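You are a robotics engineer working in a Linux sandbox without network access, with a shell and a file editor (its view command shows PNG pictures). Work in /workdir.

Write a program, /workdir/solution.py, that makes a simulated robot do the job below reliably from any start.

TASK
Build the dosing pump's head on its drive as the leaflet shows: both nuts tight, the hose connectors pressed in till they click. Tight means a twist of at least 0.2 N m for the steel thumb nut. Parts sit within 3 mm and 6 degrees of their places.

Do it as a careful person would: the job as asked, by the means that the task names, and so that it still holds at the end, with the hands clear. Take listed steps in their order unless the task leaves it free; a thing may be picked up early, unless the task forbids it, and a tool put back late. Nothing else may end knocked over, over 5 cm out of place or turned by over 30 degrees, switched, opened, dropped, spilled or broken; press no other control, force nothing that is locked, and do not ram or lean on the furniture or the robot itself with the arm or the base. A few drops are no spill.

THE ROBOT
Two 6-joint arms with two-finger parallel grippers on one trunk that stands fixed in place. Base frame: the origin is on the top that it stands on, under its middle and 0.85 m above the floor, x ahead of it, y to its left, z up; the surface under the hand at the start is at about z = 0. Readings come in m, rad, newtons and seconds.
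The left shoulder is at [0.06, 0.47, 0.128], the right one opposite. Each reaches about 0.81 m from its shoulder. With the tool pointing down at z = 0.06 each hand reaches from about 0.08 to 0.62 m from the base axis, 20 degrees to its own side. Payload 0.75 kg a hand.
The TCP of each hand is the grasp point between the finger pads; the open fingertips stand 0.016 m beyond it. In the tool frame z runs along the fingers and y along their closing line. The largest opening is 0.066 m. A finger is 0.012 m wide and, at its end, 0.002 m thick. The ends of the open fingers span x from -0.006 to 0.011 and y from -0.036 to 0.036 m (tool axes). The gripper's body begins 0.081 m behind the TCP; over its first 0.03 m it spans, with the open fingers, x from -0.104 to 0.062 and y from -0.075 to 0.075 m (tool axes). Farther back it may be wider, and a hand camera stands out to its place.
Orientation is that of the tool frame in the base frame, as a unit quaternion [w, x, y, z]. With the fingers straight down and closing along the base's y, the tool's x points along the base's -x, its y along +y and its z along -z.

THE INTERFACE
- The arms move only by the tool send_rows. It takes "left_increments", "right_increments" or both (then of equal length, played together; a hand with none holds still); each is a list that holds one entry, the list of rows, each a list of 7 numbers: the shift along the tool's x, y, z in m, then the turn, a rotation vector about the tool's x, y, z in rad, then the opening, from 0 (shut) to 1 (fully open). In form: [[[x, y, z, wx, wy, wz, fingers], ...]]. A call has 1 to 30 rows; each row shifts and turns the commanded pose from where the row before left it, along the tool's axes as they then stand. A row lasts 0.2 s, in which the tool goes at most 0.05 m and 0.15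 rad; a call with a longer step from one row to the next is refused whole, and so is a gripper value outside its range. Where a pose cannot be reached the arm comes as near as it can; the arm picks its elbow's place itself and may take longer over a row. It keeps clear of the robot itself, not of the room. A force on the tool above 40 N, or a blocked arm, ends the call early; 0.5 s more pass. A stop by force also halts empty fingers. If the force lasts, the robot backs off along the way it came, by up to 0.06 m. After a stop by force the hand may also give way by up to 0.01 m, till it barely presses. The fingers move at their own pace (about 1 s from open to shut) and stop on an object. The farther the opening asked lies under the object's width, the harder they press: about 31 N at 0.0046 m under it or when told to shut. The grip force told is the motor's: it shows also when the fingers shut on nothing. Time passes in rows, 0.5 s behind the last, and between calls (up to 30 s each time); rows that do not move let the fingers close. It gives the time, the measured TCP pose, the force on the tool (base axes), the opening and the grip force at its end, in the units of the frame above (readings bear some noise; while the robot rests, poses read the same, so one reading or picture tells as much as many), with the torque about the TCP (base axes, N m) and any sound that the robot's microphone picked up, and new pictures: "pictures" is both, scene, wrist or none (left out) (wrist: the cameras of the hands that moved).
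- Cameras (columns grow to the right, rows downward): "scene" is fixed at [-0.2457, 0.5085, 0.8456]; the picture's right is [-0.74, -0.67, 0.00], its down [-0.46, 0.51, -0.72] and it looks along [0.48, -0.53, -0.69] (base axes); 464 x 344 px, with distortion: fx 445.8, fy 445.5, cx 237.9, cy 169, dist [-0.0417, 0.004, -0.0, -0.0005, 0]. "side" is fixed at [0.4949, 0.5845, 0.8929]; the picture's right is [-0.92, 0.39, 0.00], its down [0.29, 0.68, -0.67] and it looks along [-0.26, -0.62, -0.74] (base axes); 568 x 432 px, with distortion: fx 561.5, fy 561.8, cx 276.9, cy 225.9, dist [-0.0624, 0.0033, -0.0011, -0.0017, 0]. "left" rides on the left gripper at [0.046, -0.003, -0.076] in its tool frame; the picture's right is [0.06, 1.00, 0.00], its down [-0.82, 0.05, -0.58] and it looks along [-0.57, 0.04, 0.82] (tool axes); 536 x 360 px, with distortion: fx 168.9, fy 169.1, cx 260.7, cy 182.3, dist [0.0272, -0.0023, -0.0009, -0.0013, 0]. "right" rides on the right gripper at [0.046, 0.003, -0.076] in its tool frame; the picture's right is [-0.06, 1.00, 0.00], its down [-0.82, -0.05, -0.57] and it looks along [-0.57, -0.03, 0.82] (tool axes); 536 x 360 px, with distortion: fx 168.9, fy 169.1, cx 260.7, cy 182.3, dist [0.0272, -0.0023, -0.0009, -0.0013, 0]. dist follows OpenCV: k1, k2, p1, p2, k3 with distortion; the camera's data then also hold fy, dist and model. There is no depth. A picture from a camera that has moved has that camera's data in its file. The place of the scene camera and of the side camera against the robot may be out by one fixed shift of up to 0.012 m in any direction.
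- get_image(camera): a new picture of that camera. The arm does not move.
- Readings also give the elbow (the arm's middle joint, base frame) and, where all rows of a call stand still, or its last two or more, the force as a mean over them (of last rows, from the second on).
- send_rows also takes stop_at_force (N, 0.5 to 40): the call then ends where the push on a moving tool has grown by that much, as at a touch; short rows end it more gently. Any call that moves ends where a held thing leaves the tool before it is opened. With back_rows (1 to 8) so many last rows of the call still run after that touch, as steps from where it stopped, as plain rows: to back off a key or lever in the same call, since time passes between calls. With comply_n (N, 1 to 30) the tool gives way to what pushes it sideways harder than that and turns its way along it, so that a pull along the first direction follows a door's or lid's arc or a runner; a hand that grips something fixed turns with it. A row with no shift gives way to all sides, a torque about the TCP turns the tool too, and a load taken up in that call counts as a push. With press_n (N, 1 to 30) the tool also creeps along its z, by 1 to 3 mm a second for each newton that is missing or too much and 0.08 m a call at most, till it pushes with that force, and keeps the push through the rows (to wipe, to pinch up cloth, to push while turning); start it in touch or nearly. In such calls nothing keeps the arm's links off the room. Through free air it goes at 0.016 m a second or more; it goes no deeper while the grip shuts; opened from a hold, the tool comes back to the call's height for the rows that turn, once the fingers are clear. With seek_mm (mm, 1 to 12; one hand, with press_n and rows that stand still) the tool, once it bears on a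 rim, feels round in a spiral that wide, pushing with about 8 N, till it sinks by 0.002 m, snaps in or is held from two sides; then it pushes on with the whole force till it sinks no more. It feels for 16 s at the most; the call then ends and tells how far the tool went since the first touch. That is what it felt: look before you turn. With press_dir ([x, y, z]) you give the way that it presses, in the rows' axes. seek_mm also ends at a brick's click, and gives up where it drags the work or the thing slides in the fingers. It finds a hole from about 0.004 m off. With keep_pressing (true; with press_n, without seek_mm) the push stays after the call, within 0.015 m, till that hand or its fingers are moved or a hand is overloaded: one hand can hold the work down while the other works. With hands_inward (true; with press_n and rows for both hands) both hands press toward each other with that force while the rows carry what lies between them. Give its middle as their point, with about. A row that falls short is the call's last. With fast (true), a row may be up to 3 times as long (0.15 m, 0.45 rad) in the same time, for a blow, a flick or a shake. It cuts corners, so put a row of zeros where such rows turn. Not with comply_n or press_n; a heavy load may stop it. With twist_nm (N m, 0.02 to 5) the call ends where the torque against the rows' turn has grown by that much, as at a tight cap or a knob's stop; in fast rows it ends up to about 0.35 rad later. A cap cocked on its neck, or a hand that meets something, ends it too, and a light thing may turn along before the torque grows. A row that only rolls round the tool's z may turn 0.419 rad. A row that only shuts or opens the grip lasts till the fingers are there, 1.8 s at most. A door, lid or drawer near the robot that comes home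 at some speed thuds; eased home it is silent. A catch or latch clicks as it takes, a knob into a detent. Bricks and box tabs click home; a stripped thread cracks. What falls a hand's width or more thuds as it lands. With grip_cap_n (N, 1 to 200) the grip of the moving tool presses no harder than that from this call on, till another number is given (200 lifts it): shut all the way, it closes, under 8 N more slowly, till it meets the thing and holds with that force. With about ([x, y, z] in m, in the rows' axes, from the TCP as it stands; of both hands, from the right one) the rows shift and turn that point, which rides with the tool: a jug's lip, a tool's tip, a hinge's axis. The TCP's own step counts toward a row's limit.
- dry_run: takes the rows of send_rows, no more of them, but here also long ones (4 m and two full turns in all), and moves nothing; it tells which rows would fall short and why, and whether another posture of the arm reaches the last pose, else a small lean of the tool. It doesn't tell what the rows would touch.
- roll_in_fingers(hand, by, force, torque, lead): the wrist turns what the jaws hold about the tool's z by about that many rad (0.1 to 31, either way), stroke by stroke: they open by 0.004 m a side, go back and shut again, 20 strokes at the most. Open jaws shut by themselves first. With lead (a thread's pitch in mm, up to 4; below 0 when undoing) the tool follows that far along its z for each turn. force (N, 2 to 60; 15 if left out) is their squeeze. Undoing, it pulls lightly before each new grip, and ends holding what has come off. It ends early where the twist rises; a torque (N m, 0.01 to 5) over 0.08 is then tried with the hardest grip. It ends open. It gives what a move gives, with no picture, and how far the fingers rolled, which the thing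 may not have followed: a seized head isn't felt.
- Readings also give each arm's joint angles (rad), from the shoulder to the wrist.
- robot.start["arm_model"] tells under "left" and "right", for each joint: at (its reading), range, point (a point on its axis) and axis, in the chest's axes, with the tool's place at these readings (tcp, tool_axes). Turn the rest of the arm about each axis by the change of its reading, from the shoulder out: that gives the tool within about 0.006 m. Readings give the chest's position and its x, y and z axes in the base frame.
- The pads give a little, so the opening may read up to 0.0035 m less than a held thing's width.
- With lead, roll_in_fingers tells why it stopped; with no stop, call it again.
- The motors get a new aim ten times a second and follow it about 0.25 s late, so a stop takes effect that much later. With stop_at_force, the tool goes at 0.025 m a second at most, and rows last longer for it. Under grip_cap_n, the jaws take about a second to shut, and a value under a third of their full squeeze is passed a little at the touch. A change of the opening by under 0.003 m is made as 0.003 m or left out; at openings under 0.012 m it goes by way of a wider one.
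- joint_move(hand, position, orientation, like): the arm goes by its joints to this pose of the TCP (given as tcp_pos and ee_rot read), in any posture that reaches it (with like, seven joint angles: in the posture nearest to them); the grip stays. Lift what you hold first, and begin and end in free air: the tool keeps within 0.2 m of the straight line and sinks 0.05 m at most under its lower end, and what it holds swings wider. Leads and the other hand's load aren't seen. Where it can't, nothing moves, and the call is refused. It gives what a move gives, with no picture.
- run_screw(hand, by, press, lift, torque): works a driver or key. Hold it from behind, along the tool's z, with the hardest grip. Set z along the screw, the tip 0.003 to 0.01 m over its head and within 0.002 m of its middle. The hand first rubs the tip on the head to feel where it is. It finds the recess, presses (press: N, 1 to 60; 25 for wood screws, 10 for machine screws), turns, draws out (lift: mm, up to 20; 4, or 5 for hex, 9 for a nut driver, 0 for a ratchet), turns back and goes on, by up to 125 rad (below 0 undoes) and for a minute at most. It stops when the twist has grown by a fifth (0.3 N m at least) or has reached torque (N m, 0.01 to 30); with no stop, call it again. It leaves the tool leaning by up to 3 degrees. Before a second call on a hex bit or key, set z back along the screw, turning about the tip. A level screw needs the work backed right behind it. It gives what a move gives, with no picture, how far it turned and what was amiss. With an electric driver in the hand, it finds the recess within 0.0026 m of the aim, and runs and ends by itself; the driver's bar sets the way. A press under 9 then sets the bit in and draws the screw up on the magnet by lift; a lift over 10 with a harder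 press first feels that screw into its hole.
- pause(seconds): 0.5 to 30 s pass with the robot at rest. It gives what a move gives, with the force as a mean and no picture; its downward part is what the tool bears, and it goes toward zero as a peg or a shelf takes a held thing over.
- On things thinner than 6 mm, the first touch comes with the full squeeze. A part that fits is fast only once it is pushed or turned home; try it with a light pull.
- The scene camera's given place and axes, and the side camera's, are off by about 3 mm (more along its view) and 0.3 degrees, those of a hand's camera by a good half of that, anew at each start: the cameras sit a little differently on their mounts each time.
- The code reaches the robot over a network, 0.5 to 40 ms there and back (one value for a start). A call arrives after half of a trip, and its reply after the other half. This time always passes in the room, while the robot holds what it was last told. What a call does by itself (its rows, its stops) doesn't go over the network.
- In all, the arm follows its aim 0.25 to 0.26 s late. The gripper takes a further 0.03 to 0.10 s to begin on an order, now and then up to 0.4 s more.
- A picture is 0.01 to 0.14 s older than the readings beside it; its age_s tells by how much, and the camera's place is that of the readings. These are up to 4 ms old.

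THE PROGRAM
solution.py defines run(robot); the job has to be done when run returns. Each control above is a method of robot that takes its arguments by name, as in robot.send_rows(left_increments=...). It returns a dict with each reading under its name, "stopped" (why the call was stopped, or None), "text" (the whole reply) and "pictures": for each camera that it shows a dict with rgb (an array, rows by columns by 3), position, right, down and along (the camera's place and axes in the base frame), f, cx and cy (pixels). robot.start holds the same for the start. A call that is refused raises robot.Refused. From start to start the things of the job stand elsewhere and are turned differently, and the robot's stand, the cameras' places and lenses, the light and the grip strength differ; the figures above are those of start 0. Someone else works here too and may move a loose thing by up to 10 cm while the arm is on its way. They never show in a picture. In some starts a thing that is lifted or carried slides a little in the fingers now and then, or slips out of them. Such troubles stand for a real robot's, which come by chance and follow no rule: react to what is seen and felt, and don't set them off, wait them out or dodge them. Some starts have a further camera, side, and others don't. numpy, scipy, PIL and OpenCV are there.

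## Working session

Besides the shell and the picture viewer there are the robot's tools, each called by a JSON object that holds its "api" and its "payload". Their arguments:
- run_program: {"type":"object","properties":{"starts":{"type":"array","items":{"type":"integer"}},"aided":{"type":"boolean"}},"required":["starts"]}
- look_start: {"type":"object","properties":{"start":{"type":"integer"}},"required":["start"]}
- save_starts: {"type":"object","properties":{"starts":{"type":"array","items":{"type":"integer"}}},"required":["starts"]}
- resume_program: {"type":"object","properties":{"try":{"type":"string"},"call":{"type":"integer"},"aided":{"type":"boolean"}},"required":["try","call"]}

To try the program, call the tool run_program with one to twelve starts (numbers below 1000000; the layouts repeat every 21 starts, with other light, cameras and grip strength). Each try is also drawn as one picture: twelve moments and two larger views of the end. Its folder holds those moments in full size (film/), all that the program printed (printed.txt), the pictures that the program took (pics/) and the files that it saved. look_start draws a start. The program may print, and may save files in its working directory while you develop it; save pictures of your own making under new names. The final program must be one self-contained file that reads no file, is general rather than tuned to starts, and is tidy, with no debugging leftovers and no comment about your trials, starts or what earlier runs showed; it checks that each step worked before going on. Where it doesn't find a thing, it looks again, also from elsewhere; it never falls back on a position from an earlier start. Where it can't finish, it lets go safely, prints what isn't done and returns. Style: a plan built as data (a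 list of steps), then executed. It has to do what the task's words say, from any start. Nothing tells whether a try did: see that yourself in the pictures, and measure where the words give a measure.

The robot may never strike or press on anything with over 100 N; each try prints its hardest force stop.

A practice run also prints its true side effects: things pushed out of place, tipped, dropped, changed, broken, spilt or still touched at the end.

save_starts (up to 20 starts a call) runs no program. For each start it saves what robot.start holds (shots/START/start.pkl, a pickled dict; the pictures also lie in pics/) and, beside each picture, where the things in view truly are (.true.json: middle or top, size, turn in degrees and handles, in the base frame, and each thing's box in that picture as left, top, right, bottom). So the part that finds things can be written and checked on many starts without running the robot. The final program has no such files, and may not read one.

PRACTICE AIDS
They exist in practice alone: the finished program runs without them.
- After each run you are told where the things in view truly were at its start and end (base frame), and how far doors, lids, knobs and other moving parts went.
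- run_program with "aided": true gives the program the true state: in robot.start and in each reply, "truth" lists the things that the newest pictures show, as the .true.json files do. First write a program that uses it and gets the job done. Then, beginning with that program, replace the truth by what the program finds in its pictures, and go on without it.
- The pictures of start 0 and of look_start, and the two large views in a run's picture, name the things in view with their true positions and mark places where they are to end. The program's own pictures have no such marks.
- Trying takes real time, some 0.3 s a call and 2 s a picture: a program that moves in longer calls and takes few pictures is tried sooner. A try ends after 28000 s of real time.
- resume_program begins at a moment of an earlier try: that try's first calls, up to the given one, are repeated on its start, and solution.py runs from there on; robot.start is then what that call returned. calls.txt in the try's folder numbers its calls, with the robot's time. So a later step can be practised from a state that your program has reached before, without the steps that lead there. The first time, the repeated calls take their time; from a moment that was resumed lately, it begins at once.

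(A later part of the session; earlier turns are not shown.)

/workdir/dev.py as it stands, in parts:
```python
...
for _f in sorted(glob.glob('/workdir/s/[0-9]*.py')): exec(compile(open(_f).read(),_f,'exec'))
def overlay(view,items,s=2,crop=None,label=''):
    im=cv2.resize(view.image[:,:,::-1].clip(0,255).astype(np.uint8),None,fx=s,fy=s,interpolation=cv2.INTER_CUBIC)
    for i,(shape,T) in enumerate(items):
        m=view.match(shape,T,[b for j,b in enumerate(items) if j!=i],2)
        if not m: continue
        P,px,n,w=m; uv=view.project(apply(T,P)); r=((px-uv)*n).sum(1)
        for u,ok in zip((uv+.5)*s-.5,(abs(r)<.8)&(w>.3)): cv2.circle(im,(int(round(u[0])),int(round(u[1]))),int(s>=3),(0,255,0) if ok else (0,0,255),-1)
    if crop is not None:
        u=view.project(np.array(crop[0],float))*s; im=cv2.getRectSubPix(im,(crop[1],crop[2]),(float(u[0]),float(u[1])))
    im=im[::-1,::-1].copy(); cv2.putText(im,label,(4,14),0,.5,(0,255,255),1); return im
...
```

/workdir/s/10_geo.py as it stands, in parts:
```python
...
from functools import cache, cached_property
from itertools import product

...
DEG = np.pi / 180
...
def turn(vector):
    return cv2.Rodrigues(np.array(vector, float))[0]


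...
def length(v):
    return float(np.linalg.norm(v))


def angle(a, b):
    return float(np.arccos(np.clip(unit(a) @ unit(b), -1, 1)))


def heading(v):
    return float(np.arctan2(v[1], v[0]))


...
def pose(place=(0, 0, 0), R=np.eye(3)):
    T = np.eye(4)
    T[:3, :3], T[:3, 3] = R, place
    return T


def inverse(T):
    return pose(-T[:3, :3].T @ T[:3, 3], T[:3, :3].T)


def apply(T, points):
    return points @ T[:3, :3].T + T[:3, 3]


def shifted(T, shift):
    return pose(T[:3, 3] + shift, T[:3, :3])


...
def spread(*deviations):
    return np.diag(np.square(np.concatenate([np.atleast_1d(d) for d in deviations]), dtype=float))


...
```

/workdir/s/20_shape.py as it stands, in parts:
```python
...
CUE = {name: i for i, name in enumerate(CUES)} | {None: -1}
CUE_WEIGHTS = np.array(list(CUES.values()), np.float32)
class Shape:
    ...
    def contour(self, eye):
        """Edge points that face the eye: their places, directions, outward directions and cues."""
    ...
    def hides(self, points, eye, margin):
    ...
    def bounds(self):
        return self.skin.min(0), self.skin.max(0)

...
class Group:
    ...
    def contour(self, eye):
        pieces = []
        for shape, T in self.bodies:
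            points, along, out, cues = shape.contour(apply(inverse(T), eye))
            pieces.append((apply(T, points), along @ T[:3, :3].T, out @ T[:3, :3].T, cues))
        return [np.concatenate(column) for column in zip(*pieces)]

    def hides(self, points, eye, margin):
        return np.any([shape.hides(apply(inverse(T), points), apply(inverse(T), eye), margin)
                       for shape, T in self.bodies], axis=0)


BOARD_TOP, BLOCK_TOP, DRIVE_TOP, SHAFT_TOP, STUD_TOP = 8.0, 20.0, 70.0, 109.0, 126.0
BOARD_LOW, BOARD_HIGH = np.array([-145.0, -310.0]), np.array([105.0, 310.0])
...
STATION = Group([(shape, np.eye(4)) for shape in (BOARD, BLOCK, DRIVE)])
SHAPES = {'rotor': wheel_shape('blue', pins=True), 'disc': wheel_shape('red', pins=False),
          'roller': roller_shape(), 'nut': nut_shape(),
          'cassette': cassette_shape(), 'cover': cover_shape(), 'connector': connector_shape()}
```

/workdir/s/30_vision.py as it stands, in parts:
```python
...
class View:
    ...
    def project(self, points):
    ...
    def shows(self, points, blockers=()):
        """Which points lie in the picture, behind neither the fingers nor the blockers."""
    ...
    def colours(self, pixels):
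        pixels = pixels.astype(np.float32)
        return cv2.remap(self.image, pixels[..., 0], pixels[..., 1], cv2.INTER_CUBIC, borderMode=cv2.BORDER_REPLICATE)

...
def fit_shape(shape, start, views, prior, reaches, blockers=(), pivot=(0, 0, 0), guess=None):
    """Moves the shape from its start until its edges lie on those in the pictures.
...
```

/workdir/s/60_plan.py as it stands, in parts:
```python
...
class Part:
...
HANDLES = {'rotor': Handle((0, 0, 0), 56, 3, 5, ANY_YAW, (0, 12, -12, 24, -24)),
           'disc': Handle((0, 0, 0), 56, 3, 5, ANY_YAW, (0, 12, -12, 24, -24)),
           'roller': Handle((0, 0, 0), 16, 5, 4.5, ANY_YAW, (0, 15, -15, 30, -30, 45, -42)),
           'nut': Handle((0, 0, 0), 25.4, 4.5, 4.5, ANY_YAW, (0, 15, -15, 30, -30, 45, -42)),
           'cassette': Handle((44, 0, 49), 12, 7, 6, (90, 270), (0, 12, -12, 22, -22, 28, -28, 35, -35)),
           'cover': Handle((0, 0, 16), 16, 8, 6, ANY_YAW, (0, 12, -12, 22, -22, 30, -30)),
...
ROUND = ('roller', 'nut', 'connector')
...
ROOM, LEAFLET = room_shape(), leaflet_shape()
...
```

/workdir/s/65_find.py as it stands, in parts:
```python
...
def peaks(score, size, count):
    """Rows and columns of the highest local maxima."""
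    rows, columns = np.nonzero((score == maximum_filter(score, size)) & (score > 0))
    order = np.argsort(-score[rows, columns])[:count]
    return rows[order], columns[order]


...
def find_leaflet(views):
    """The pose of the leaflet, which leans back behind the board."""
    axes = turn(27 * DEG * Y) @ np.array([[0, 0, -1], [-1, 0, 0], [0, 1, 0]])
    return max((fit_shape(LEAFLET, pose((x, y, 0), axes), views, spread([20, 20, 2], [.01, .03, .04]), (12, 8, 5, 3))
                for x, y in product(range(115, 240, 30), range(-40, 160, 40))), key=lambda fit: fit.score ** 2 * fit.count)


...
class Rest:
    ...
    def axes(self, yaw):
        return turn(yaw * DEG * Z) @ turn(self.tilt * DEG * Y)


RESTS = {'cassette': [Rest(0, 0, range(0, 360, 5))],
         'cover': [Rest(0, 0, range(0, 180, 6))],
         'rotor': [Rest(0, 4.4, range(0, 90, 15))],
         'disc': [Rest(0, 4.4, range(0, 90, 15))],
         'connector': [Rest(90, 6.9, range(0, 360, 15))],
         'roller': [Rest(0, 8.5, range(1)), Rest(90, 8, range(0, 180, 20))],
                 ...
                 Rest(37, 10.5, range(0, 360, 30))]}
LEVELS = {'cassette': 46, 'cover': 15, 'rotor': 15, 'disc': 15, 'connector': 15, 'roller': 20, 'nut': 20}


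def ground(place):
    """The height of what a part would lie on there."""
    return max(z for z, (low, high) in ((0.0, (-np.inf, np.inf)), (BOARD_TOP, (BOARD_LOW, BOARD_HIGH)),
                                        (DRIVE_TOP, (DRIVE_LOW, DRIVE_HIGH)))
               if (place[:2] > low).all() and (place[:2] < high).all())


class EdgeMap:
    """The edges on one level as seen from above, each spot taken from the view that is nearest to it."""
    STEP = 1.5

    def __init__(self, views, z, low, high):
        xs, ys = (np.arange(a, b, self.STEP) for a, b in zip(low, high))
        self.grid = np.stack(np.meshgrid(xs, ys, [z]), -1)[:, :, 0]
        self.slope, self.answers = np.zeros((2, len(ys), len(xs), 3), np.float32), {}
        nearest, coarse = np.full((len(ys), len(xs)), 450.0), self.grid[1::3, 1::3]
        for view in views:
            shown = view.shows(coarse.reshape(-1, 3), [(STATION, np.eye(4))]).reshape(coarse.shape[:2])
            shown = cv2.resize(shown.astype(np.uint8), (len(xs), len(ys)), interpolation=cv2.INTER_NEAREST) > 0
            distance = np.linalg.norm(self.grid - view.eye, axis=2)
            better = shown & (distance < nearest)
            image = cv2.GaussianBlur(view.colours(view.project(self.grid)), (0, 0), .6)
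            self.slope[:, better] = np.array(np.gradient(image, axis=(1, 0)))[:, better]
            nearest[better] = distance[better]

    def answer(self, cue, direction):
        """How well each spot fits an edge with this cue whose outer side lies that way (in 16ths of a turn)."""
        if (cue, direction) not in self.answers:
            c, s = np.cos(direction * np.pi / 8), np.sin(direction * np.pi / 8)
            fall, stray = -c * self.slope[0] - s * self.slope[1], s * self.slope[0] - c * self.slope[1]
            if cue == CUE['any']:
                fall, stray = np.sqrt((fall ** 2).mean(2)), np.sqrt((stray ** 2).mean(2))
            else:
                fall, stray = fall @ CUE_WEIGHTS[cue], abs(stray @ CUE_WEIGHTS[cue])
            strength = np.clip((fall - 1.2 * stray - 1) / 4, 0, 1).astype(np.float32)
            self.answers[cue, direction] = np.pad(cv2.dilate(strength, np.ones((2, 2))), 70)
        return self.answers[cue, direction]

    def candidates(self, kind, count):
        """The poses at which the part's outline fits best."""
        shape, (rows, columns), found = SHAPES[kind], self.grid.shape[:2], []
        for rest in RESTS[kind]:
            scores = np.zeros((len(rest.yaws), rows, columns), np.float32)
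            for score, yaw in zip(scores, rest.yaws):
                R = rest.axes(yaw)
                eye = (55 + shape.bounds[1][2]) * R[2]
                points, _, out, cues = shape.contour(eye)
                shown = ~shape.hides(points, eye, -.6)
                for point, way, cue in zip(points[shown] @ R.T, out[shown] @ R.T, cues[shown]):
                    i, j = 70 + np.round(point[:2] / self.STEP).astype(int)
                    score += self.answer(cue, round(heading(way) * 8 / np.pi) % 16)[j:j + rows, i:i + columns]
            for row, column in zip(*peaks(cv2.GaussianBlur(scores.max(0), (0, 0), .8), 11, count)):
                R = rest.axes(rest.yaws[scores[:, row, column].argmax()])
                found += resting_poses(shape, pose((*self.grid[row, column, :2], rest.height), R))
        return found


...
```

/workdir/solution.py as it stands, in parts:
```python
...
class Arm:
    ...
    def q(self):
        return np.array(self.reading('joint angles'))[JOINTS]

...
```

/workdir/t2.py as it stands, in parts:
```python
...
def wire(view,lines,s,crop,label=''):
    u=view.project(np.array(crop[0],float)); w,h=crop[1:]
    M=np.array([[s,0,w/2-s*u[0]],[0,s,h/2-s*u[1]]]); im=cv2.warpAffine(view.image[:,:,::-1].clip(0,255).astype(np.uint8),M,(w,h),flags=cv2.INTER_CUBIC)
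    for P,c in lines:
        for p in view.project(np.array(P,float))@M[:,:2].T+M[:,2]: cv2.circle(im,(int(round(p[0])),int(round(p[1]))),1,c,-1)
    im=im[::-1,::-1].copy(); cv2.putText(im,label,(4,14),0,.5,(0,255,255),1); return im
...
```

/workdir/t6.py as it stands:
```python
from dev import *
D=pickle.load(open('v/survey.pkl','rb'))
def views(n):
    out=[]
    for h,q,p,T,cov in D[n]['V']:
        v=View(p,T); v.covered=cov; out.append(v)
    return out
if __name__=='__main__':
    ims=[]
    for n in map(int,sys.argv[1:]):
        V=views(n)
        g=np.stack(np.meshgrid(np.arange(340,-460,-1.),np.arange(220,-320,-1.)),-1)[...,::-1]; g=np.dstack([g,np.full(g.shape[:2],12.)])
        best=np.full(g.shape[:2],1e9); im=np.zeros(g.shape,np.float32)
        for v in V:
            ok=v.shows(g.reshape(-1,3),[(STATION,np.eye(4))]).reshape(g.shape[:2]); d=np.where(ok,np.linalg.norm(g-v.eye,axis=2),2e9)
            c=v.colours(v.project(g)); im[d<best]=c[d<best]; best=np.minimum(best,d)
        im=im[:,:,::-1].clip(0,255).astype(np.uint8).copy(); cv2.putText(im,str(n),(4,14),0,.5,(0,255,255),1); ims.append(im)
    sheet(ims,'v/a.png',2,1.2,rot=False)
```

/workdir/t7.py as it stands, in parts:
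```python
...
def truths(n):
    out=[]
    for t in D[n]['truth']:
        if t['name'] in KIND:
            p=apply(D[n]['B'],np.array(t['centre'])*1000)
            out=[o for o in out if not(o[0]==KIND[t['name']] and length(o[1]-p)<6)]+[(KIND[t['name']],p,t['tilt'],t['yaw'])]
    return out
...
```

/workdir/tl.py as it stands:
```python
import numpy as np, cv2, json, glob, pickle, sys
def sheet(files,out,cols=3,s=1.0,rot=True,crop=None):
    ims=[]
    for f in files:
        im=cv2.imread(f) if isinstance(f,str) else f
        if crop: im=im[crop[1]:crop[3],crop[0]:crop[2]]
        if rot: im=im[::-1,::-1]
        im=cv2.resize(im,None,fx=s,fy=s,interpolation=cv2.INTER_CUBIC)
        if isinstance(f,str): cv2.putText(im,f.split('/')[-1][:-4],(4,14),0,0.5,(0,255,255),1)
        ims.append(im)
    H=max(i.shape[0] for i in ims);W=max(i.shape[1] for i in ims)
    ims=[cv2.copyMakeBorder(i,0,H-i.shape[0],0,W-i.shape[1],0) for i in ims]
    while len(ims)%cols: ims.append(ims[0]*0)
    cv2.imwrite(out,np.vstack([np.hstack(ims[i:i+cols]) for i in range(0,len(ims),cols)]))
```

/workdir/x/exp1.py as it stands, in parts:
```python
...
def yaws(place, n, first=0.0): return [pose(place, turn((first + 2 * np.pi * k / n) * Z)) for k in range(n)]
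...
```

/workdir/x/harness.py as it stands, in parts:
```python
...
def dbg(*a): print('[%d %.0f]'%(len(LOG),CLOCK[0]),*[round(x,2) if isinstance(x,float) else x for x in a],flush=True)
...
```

View /workdir/start0/pics/000_side.png

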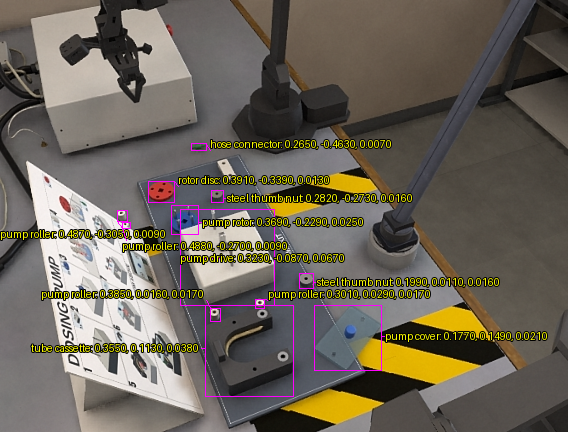

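```bash
cd /workdir; time python3 t5.py; time python3 t7.py 3 14 18 2
```

```text
0 [True, True] [(1.0, 3.0), (0.8, 0.4), (0.7, 0.0), (0.72, 0.1), (1.0, 1.8), (0.86, 0.6), (0.88, 0.1), (0.91, 0.1), (0.93, 0.0), (0.81, 0.0)] [ 2.48 -2.37] 0.1 0.6
2 [True, True] [(0.91, 2.5), (0.83, 0.4), (0.66, 0.1), (0.6, 0.3), (0.91, 2.9), (0.91, 0.3), (0.81, 0.6), (0.85, 0.5), (0.86, 0.0), (0.81, 0.1)] [ 2.4  -2.51] -0.6 0.6
3 [True, True] [(0.72, 3.7), (0.83, 1.1), (0.73, 1.3), (0.78, 0.5), (0.86, 2.7), (0.9, 0.2), (0.88, 0.1), (0.94, 0.2), (0.94, 0.1), (0.81, 0.0)] [-2.9  -3.63] -0.7 0.6
4 [True, True] [(0.69, 4.5), (0.81, 0.6), (0.69, 0.1), (0.8, 0.1), (0.88, 1.5), (0.84, 0.3), (0.84, 0.3), (0.89, 0.4), (0.91, 0.0), (0.66, 0.0)] [-0.77 -2.89] 0.0 0.6
5 [True, False] [(0.73, 6.0), (0.79, 0.4), (0.71, 0.0), (0.72, 0.3), (0.98, 3.5), (0.92, 0.6), (0.77, 0.0), (0.91, 0.1), (0.94, 0.0), (0.81, 0.0)] [-1.42 -2.81] 0.2 0.6
6 [True, True] [(0.84, 0.8), (0.75, 0.2), (0.7, 0.3), (0.72, 0.3), (0.83, 2.4), (0.92, 0.3), (0.82, 0.1), (0.89, 0.4), (0.93, 0.1), (0.79, 0.1)] [-1.15  0.75] -0.1 0.6
9 [True, True] [(0.79, 2.0), (0.84, 1.7), (0.76, 0.6), (0.76, 0.3), (0.87, 2.7), (0.82, 0.9), (0.82, 0.3), (0.92, 0.3), (0.95, 0.0), (0.73, 0.0)] [1.81 2.68] 0.4 0.6
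11 [True, True] [(1.0, 2.0), (0.81, 0.4), (0.69, 0.3), (0.72, 0.5), (0.9, 3.8), (0.84, 1.0), (0.87, 0.3), (0.88, 0.2), (0.9, 0.0), (0.89, 0.0)] [-4.35 -0.76] -0.5 0.6
12 [True, True] [(0.75, 2.4), (0.86, 0.1), (0.64, 0.0), (0.78, 0.3), (0.86, 2.9), (0.82, 0.6), (0.72, 0.1), (0.85, 0.1), (0.89, 0.0), (0.79, 0.1)] [7.27 0.83] 0.2 0.6
14 [True, True] [(0.78, 5.2), (0.65, 4.6), (0.59, 0.5), (0.64, 0.7), (0.91, 6.0), (0.95, 1.5), (0.86, 0.1), (0.91, 0.3), (0.94, 0.1), (0.79, 0.0)] [ 2.77 -4.16] 0.9 0.6
18 [True, True] [(0.86, 1.8), (0.78, 0.5), (0.63, 0.3), (0.64, 0.2), (0.98, 1.8), (0.79, 0.4), (0.94, 0.0), (0.93, 0.1), (0.94, 0.0), (0.8, 0.0)] [-3.61  0.18] 0.0 0.6
19 [True, True] [(0.89, 4.0), (0.88, 0.2), (0.64, 0.2), (0.76, 0.7), (0.91, 4.9), (0.9, 0.2), (0.85, 0.1), (0.98, 0.0), (0.95, 0.0), (0.85, 0.0)] [ 5.54 -5.05] -0.8 0.6
3 leaflet 0.81 59 [171.  39.   0.] 0.2
   cass 1  *0.89/590[#0 1° 0° 10.3] 0.44/412 0.42/552   t 1.6 0.1
   cove 1  *0.90/140[#1 6° 6° 3.9] (dis)0.34/240 0.30/230   t 0.7 0.1
   roto 1  *0.87/318[#1 15° 15° 4.3] (dis)0.52/293[47, -266]0° (rot)0.29/286   t 0.1 0.2
   disc 1  *1.00/285[#0 0° 0° 3.3] (rot)0.43/356 (dis)0.23/280   t 0.2 0.1
   conn 2  *0.82/140[#0 90° 91° 1.4] *0.80/145[#1 90° 91° 2.4] 0.30/56 0.29/89   t 0.1 0.1
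   roll 4  *0.95/164[#0 0° 0° 2.7] *0.95/129[#1 0° 0° 1.5] *0.93/167[#3 0° 0° 3.0] *0.85/132[#4 0° 0° 1.5] 0.57/172[213, -41]0° 0.56/136[188, -86]90°   t 0.4 0.3
   nut 2  *0.75/158[#0 0° 0° 2.8] 0.58/185[182, -86]36° (nut)0.53/184[-26, -321]19° (rol)0.48/226   t 0.1 0.7
14 leaflet 0.86 66 [164.  41.  -0.] 0.2
   cass 1  (cas)0.68/597[22, 242]1° 0.30/417 0.29/557   t 1.5 0.1
   cove 1  *0.59/226[#0 0° 0° 2.6] 0.34/337 0.32/244   t 0.6 0.2
   roto 1  *0.91/296[#0 0° 0° 0.6] (dis)0.37/361 (rol)0.18/301   t 0.1 0.2
   disc 1  *0.93/357[#1 12° 11° 1.6] (rot)0.56/280[50, -146]0° (rol)0.18/303   t 0.1 0.1
   conn 2  *0.85/152[#0 90° 91° 0.9] *0.74/103[#1 90° 91° 2.2] 0.27/86 0.19/156   t 0.1 0.1
   roll 4  *0.97/105[#1 0° 0° 1.0] *0.79/135[#0 0° 0° 2.5] *0.69/150[#10 90° 90° 1.3] *0.65/135[#4 0° 0° 3.8] 0.57/165[183, -83]90° 0.55/170[207, -43]0°   t 0.5 0.4
   nut 2  *0.81/186[#0 0° 0° 2.7] 0.56/211[181, -86]180° 0.50/101 (rol)0.49/135   t 0.1 0.7
18 leaflet 0.85 44 [177.  47.   0.] 0.2
   cass 1  *0.82/398[#0 0° 0° 7.1] 0.21/476 0.13/314   t 1.5 0.1
   cove 1  *0.79/258[#0 0° 0° 0.6] 0.31/215 0.30/263   t 0.6 0.1
   roto 1  *0.83/298[#0 0° 0° 0.1] (dis)0.52/309[50, -240]0° (nut)0.22/297   t 0.1 0.1
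   disc 1  *1.00/294[#0 0° 0° 0.4] (dis)0.17/272 0.16/105   t 0.1 0.1
   conn 2  *0.86/161[#1 90° 91° 0.5] *0.86/153[#0 90° 91° 0.1] 0.62/164[190, -165]90° 0.34/56   t 0.1 0.1
   roll 4  *0.99/164[#4 0° 0° 0.4] *0.98/135[#2 0° 0° 0.4] *0.95/133[#1 0° 0° 0.2] *0.91/170[#3 0° 0° 0.5] 0.65/115[-132, -21]90° (nut)0.52/173[-160, -81]90°   t 0.4 0.4
   nut 2  *0.82/155[#0 0° 0° 0.2] *0.77/138[#18 90° 90° 0.7] (nut)0.58/132[-130, -23]180° 0.54/162[182, -66]90°   t 0.1 0.7
2 leaflet 0.79 75 [174.  73.   1.] 0.2
   cass 1  *0.83/514[#0 0° 0° 8.2] 0.25/304 0.15/517   t 1.5 0.2
   cove 1  *0.77/261[#0 0° 0° 2.3] (rol)0.40/217 0.35/270   t 0.6 0.1
   roto 1  *0.84/299[#0 0° 0° 2.0] (dis)0.35/349 (rol)0.29/364   t 0.1 0.1
   disc 1  *0.90/337[#1 17° 17° 3.2] 0.22/100 (rol)0.16/292   t 0.1 0.1
   conn 2  *0.77/158[#0 90° 91° 1.8] *0.76/137[#1 90° 91° 5.0] 0.28/56 (cas)0.09/94   t 0.1 0.1
   roll 4  *0.98/137[#0 0° 0° 3.0] *0.90/165[#3 0° 0° 2.0] *0.87/164[#2 0° 0° 2.0] 0.57/118[-131, -21]90° *0.49/108[#14 90° 0° 2.9] 0.41/166   t 0.4 0.3
   nut 2  *0.80/163[#1 0° 0° 1.1] *0.75/159[#0 0° 0° 2.7] (rol)0.43/188 0.41/232   t 0.1 0.6
real	0m12.038s
user	0m11.842s
sys	0m0.283s

real	0m20.008s
user	0m19.935s
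sys	0m0.576s
```

```bash
cd /workdir; cat > t8.py <<'E'
from t7 import *
from t2 import wire
ims=[]
for n,kind,sel in ((3,'nut',lambda t:t[2]>60),(14,'nut',lambda t:t[2]>60),(18,'nut',lambda t:t[2]>60),(4,'nut',lambda t:t[2]>20)):
    V=views(n); t=[t for t in truths(n) if t[0]==kind and sel(t)][0]; print(n,t)
    V=sorted((v for v in V if v.shows(t[1][None])[0]),key=lambda v:length(v.eye-t[1]))[:3]
    for v in V: ims.append(wire(v,[],6,(t[1],300,240),'%d d=%.0f'%(n,length(v.eye-t[1]))))
sheet(ims,'v/a.png',3,1,rot=False)
E
python3 t8.py
```

```text
3 ('nut', array([ -20.76, -333.29,   13.  ]), 90, -173.0)
14 ('nut', array([ -42.26, -324.36,   13.  ]), 90, -176.0)
18 ('nut', array([-159.04,  -79.91,   13.  ]), 90, 90.0)
4 ('nut', array([-153.  ,   59.01,   11.  ]), 42, 126.0)
```

View /workdir/v/a.png

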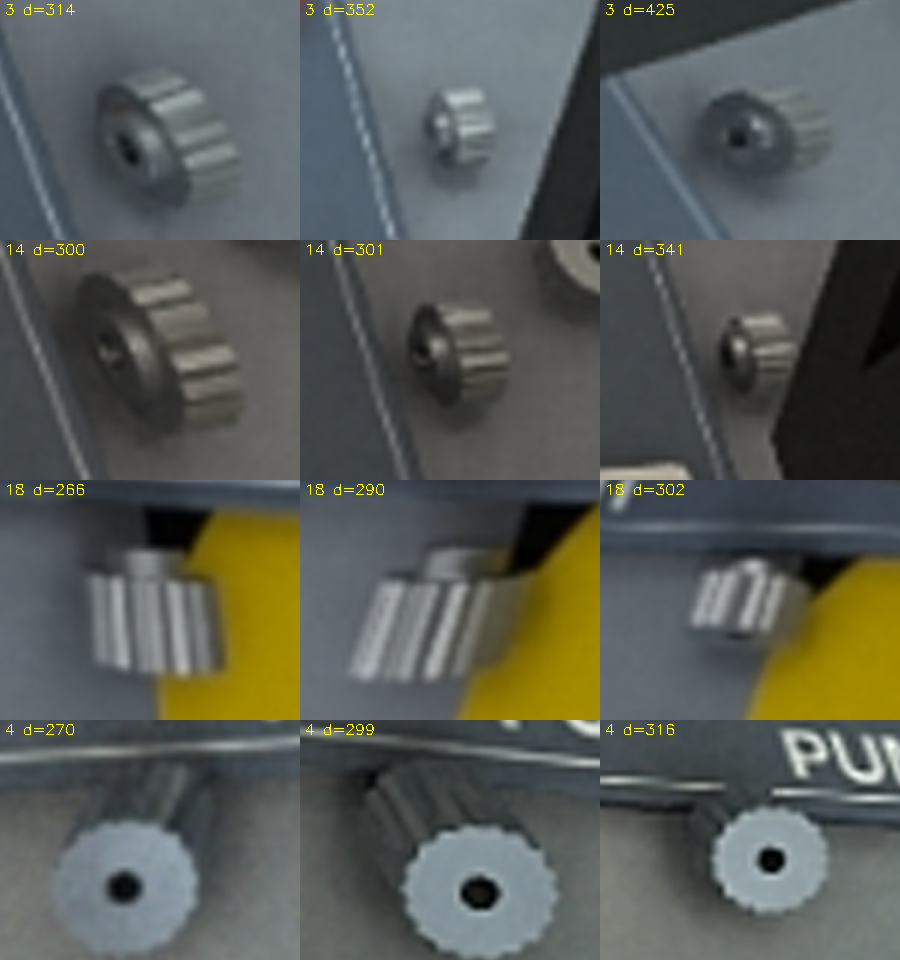

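```bash
cd /workdir; python3 - <<'E'
import re
s=open('s/65_find.py').read()
a=s.index("class EdgeMap:")
s=s[:a]+'''class EdgeMap:
    """The edges on one level as seen from above, each spot taken from the view that is nearest to it."""
    STEP = 1.5

    def __init__(self, views, z, blockers):
        xs, ys = (np.arange(a, b, self.STEP) for a, b in zip(AREA_LOW, AREA_HIGH))
        self.grid = np.stack(np.meshgrid(xs, ys, [z]), -1)[:, :, 0]
        self.slope, self.answers = np.zeros((2, len(ys), len(xs), 3), np.float32), {}
        nearest, coarse = np.full((len(ys), len(xs)), 450.0), self.grid[1::3, 1::3]
        for view in views:
            shown = view.shows(coarse.reshape(-1, 3), blockers).reshape(coarse.shape[:2])
            shown = cv2.resize(shown.astype(np.uint8), (len(xs), len(ys)), interpolation=cv2.INTER_NEAREST) > 0
            distance = np.linalg.norm(self.grid - view.eye, axis=2)
            better = shown & (distance < nearest)
            image = cv2.GaussianBlur(view.colours(view.project(self.grid)), (0, 0), .6)
            self.slope[:, better] = np.array(np.gradient(image, axis=(1, 0)))[:, better]
            nearest[better] = distance[better]

    def answer(self, cue, direction):
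        """How well each spot fits an edge with this cue whose outer side lies that way (in 16ths of a turn)."""
        if (cue, direction) not in self.answers:
            c, s = np.cos(direction * np.pi / 8), np.sin(direction * np.pi / 8)
            fall, stray = -c * self.slope[0] - s * self.slope[1], s * self.slope[0] - c * self.slope[1]
            if cue == CUE['any']:
                fall, stray = np.sqrt((fall ** 2).mean(2)), np.sqrt((stray ** 2).mean(2))
            else:
                fall, stray = fall @ CUE_WEIGHTS[cue], abs(stray @ CUE_WEIGHTS[cue])
            strength = np.clip((fall - 1.2 * stray - 1) / 4, 0, 1).astype(np.float32)
            self.answers[cue, direction] = np.pad(cv2.dilate(strength, np.ones((2, 2))), 70)
        return self.answers[cue, direction]

    def outlines(self, kind, count):
        """The poses at which the part's outline fits best."""
        shape, (rows, columns), found = SHAPES[kind], self.grid.shape[:2], []
        for rest in RESTS[kind]:
            scores = np.zeros((len(rest.yaws), rows, columns), np.float32)
            for score, yaw in zip(scores, rest.yaws):
                R = rest.axes(yaw)
                eye = (55 + shape.bounds[1][2]) * R[2]
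                points, _, out, cues = shape.contour(eye)
                shown = ~shape.hides(points, eye, -.6)
                for point, way, cue in zip(points[shown] @ R.T, out[shown] @ R.T, cues[shown]):
                    i, j = 70 + np.round(point[:2] / self.STEP).astype(int)
                    score += self.answer(cue, round(heading(way) * 8 / np.pi) % 16)[j:j + rows, i:i + columns]
            for row, column in zip(*peaks(cv2.GaussianBlur(scores.max(0), (0, 0), .8), 11, count)):
                R = rest.axes(rest.yaws[scores[:, row, column].argmax()])
                found += resting_poses(shape, pose((*self.grid[row, column, :2], rest.height), R))
        return found

    def blobs(self, count):
        """Places where edges crowd together, as on a small part whose outline is faint."""
        busy = cv2.GaussianBlur(np.clip(np.sqrt((self.slope ** 2).mean((0, 3))) - 1, 0, 3), (0, 0), 6)
        (xx, xy), (_, yy) = (np.gradient(slope, axis=(1, 0)) for slope in np.gradient(busy, axis=(1, 0)))
        return self.grid[peaks(-xx - yy - np.hypot(xx - yy, 2 * xy), 15, count)]


def resting_poses(shape, T):
    """How a part can lie that would have the pose T on the bare table: level, or leaning on the board's edge."""
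    grounds = {ground(T[:3, 3] + shift) for shift in (4 * X, -4 * X, 4 * Y, -4 * Y)}
    points, poses = apply(T, shape.skin), [shifted(T, z * Z) for z in sorted(grounds)]
    if any(ground(point) == BOARD_TOP for point in points):
        for out, edge in ((X, BOARD_HIGH[0]), (Y, BOARD_HIGH[1]), (-X, BOARD_LOW[0]), (-Y, BOARD_LOW[1])):
            hinge = edge * abs(out) + BOARD_TOP * Z
            overhang = ((points - hinge) @ out).max()
            if overhang > 16 and (T[:3, 3] - hinge) @ out > -8:
                tip = turn(np.arcsin(BOARD_TOP / overhang) * np.cross(Z, out))
                tipped = pose(hinge, tip) @ shifted(T, BOARD_TOP * Z - hinge)
                poses.append(pose((*T[:2, 3], tipped[2, 3]), tipped[:3, :3]))
    return poses


def fit_resting(kind, T, views, blockers):
    """Fits a part that lies near T to the nearest views that show it."""
    shape = SHAPES[kind]
    views = sorted(views, key=lambda view: length(view.eye - T[:3, 3]))
    views = list(islice((view for view in views if view.shows(apply(T, shape.skin) + 3 * Z, blockers).mean() > .6), 3))
    leaning = .02 < angle(T[:3, 2], Z) % (np.pi / 2) < np.pi / 2 - .02
    prior = spread([4, 4, 1.5 if leaning else .6], [.06 if leaning else .015] * 2, .15)
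    return fit_shape(shape, T, views, prior, (4, 3, 2, 1.5), blockers)


def find_parts(views, wanted, fixed, refuted):
    """The loose parts of the wanted kinds. Fixed bodies hide them; at refuted parts nothing was to be had."""
    def best_apart(kind, fits, count):
        taken = []
        for fit in sorted(fits, key=lambda fit: -merit(kind, fit)):
            others = [part.body for part in parts] + [(SHAPES[kind], other.T) for other in taken]
            core = apply(fit.T, np.array([HANDLES[kind].centre], float))
            if merit(kind, fit) > .4 and all(shape.distance(apply(inverse(T), core)) > 3 for shape, T in others):
                taken.append(fit)
        return taken[:count]

    def merit(kind, fit):
        doubts = sum(part.kind == kind and length(part.place - fit.T[:3, 3]) < 15 for part in refuted)
        return fit.score * min(fit.count / 80, 1) - .15 * doubts

    parts = []
    for kind in [kind for kind in RESTS if kind in wanted]:
        count, blockers = wanted.count(kind), fixed + [part.body for part in parts]
        edges = EdgeMap(views, LEVELS[kind], blockers)
        starts = edges.outlines(kind, 4 + 2 * count)
        fits = best_apart(kind, [fit_resting(kind, T, views, blockers) for T in starts], count)
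        if kind in ROUND and sum(merit(kind, fit) > SURE for fit in fits) < count:
            sure = [fit.T[:3, 3] for fit in fits if merit(kind, fit) > SURE]
            spots = [spot for spot in edges.blobs(12 + count) if all(length(spot - place) > 20 for place in sure)]
            starts = [pose((*spot[:2], ground(spot) + rest.height), rest.axes(yaw))
                      for spot in spots for rest in RESTS[kind] for yaw in rest.yaws[::2]]
            fits = best_apart(kind, fits + [fit_resting(kind, T, views, blockers) for T in starts], count)
        parts += [Part(kind, fit.T) for fit in fits]
        dbg('found', kind, *[f'{merit(kind, f):.2f}@{f.T[:3, 3].round().astype(int).tolist()}/{angle(f.T[:3, 2], Z) / DEG:.0f}' for f in fits])  #D
    return parts
'''
s=s.replace("""LEVELS = {'cassette': 46, 'cover': 15, 'rotor': 15, 'disc': 15, 'connector': 15, 'roller': 20, 'nut': 20}
""","""LEVELS = {'cassette': 46, 'cover': 15, 'rotor': 15, 'disc': 15, 'connector': 15, 'roller': 20, 'nut': 20}
AREA_LOW, AREA_HIGH = (-330, -460), (220, 420)
SURE = .72      # a fit with this score is no chance likeness
""")
open('s/65_find.py','w').write(s)
s=open('s/10_geo.py').read().replace("from itertools import product","from itertools import islice, product")
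open('s/10_geo.py','w').write(s)
s=open('dev.py').read()
if 'def dbg' not in s: s=s.replace("def overlay","def dbg(*a): print(*[round(x,2) if isinstance(x,float) else x for x in a])\ndef overlay",1)
open('dev.py','w').write(s)
E
cat > t9.py <<'E'
from t7 import *
WANT=['rotor','disc','cassette','cover']+['roller']*4+['nut','connector']*2
import dev
for n in map(int,sys.argv[1:]):
    V=views(n); t=time.time(); tr=truths(n); f=find_leaflet([V[1],V[9]]); print('==',n)
    P=find_parts(V,WANT,[(STATION,np.eye(4)),(LEAFLET,f.T)],[])
    for k,p,tilt,yaw in tr:
        m=[q for q in P if q.kind==k and length((q.place-p)[:2])<14]
        if not m: print('   MISSED',k,p,tilt)
        elif abs(m[0].tilt/DEG-tilt)>10: print('   tilt',k,p,tilt,m[0].tilt/DEG)
    print('   t',round(time.time()-t,1))
E
(python3 t9.py 0 2 3 4 5 6 > /tmp/a.txt & python3 t9.py 9 11 12 14 18 19 > /tmp/b.txt; wait); cat /tmp/a.txt /tmp/b.txt | grep -v "found \(cass\|cover\|rotor\|disc\)"
```

```text
== 0
found connector 0.85@[-55, -110, 15]/90 0.64@[-60, -376, 7]/90
found roller 0.98@[57, 104, 16]/0 0.97@[159, -183, 9]/0 0.95@[-27, 117, 16]/0 0.92@[159, -219, 9]/0
found nut 0.87@[-47, -186, 16]/0 0.86@[-129, 99, 16]/0
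   t 11.7
== 2
found connector 0.81@[-54, -293, 15]/90 0.77@[-111, -75, 15]/90
found roller 0.98@[27, -265, 16]/0 0.90@[136, -118, 9]/0 0.89@[104, -74, 17]/0 0.87@[125, -37, 9]/0
found nut 0.80@[-61, -104, 16]/0 0.75@[-164, -220, 8]/0
   t 8.5
== 3
found connector 0.82@[-61, 107, 15]/90 0.72@[-98, -134, 15]/90
found roller 0.95@[137, -171, 9]/0 0.95@[-13, -115, 17]/0 0.93@[135, -214, 9]/0 0.85@[35, 101, 17]/0
found nut 0.75@[-169, -29, 8]/0 0.54@[-27, -321, 12]/19
   tilt nut [ -20.76 -333.29   13.  ] 90 19.416148267955027
   t 18.4
== 4
found connector 0.85@[-59, -233, 15]/90 0.77@[-56, -278, 15]/90
found roller 0.98@[22, -222, 16]/0 0.98@[-13, -289, 16]/0 0.97@[-10, -109, 16]/0 0.89@[135, 31, 8]/0
found nut 0.91@[-165, -99, 8]/0 0.83@[-154, 60, 11]/41
   t 8.3
== 5
found connector 0.55@[-182, -197, 7]/90 0.53@[-214, -195, 7]/90
found roller 0.96@[103, -78, 16]/0 0.95@[93, 68, 16]/0 0.87@[143, -205, 9]/0 0.68@[115, -130, 8]/90
found nut 0.90@[-133, -116, 16]/0 0.73@[26, -390, 8]/0
   t 12.9
== 6
found connector 0.88@[-112, -71, 15]/90 0.79@[-94, -325, 7]/90
found roller 0.99@[-17, -286, 16]/0 0.98@[59, -221, 16]/0 0.96@[92, 71, 16]/0 0.86@[129, 78, 9]/0
found nut 0.90@[-103, -146, 16]/0 0.59@[-133, 30, 21]/90
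   MISSED nut [-281.83 -138.34    8.  ] 0
   t 13.9
== 9
found connector 0.87@[-97, 59, 15]/90 0.72@[-141, -122, 15]/90
found roller 0.98@[57, -106, 17]/0 0.98@[-28, -137, 16]/0 0.90@[137, -48, 9]/0 0.81@[157, -216, 9]/0
found nut 0.89@[-168, -39, 8]/0 0.82@[-107, 12, 16]/0
   t 12.2
== 11
found connector 0.87@[-130, -227, 15]/90 0.80@[-59, -363, 7]/90
found roller 0.99@[28, -287, 16]/0 0.99@[48, -107, 17]/0 0.97@[93, 104, 17]/0 0.97@[102, -189, 17]/0
found nut 0.89@[-133, 116, 16]/0 0.83@[-103, -307, 16]/0
   t 8.7
== 12
found connector 0.77@[-101, -179, 15]/90 0.70@[-123, -323, 10]/75
found roller 0.97@[-3, -261, 17]/0 0.88@[148, -116, 9]/0 0.86@[164, -295, 9]/0 0.86@[145, -53, 10]/0
found nut 0.92@[-141, 84, 16]/0 0.82@[18, -373, 8]/0
   tilt connector [-123.96 -325.82    8.  ] 103 74.88062278888825
   t 11.9
== 14
found connector 0.85@[-131, -219, 15]/90 0.73@[-108, -348, 7]/90
found roller 0.97@[-34, -165, 17]/0 0.79@[95, 71, 16]/0 0.69@[116, -130, 8]/90 0.66@[53, 110, 16]/0
found nut 0.81@[-16, -375, 8]/0 0.69@[-41, -325, 13]/90
   t 17.0
== 18
found connector 0.88@[-76, -166, 15]/90 0.86@[-117, -162, 15]/90
found roller 0.99@[140, -142, 9]/0 0.98@[-9, -259, 16]/0 0.95@[89, -40, 16]/0 0.91@[129, -265, 9]/0
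found nut 0.82@[-105, -35, 16]/0 0.78@[-160, -80, 13]/90
   t 8.2
== 19
found connector 0.80@[-51, -254, 15]/90 0.68@[-134, -60, 15]/90
found roller 0.98@[-11, -132, 16]/0 0.91@[157, -172, 9]/0 0.89@[152, -12, 9]/0 0.80@[153, -273, 9]/0
found nut 0.88@[-97, 138, 16]/0 0.83@[-45, -378, 8]/0
   t 11.7
```

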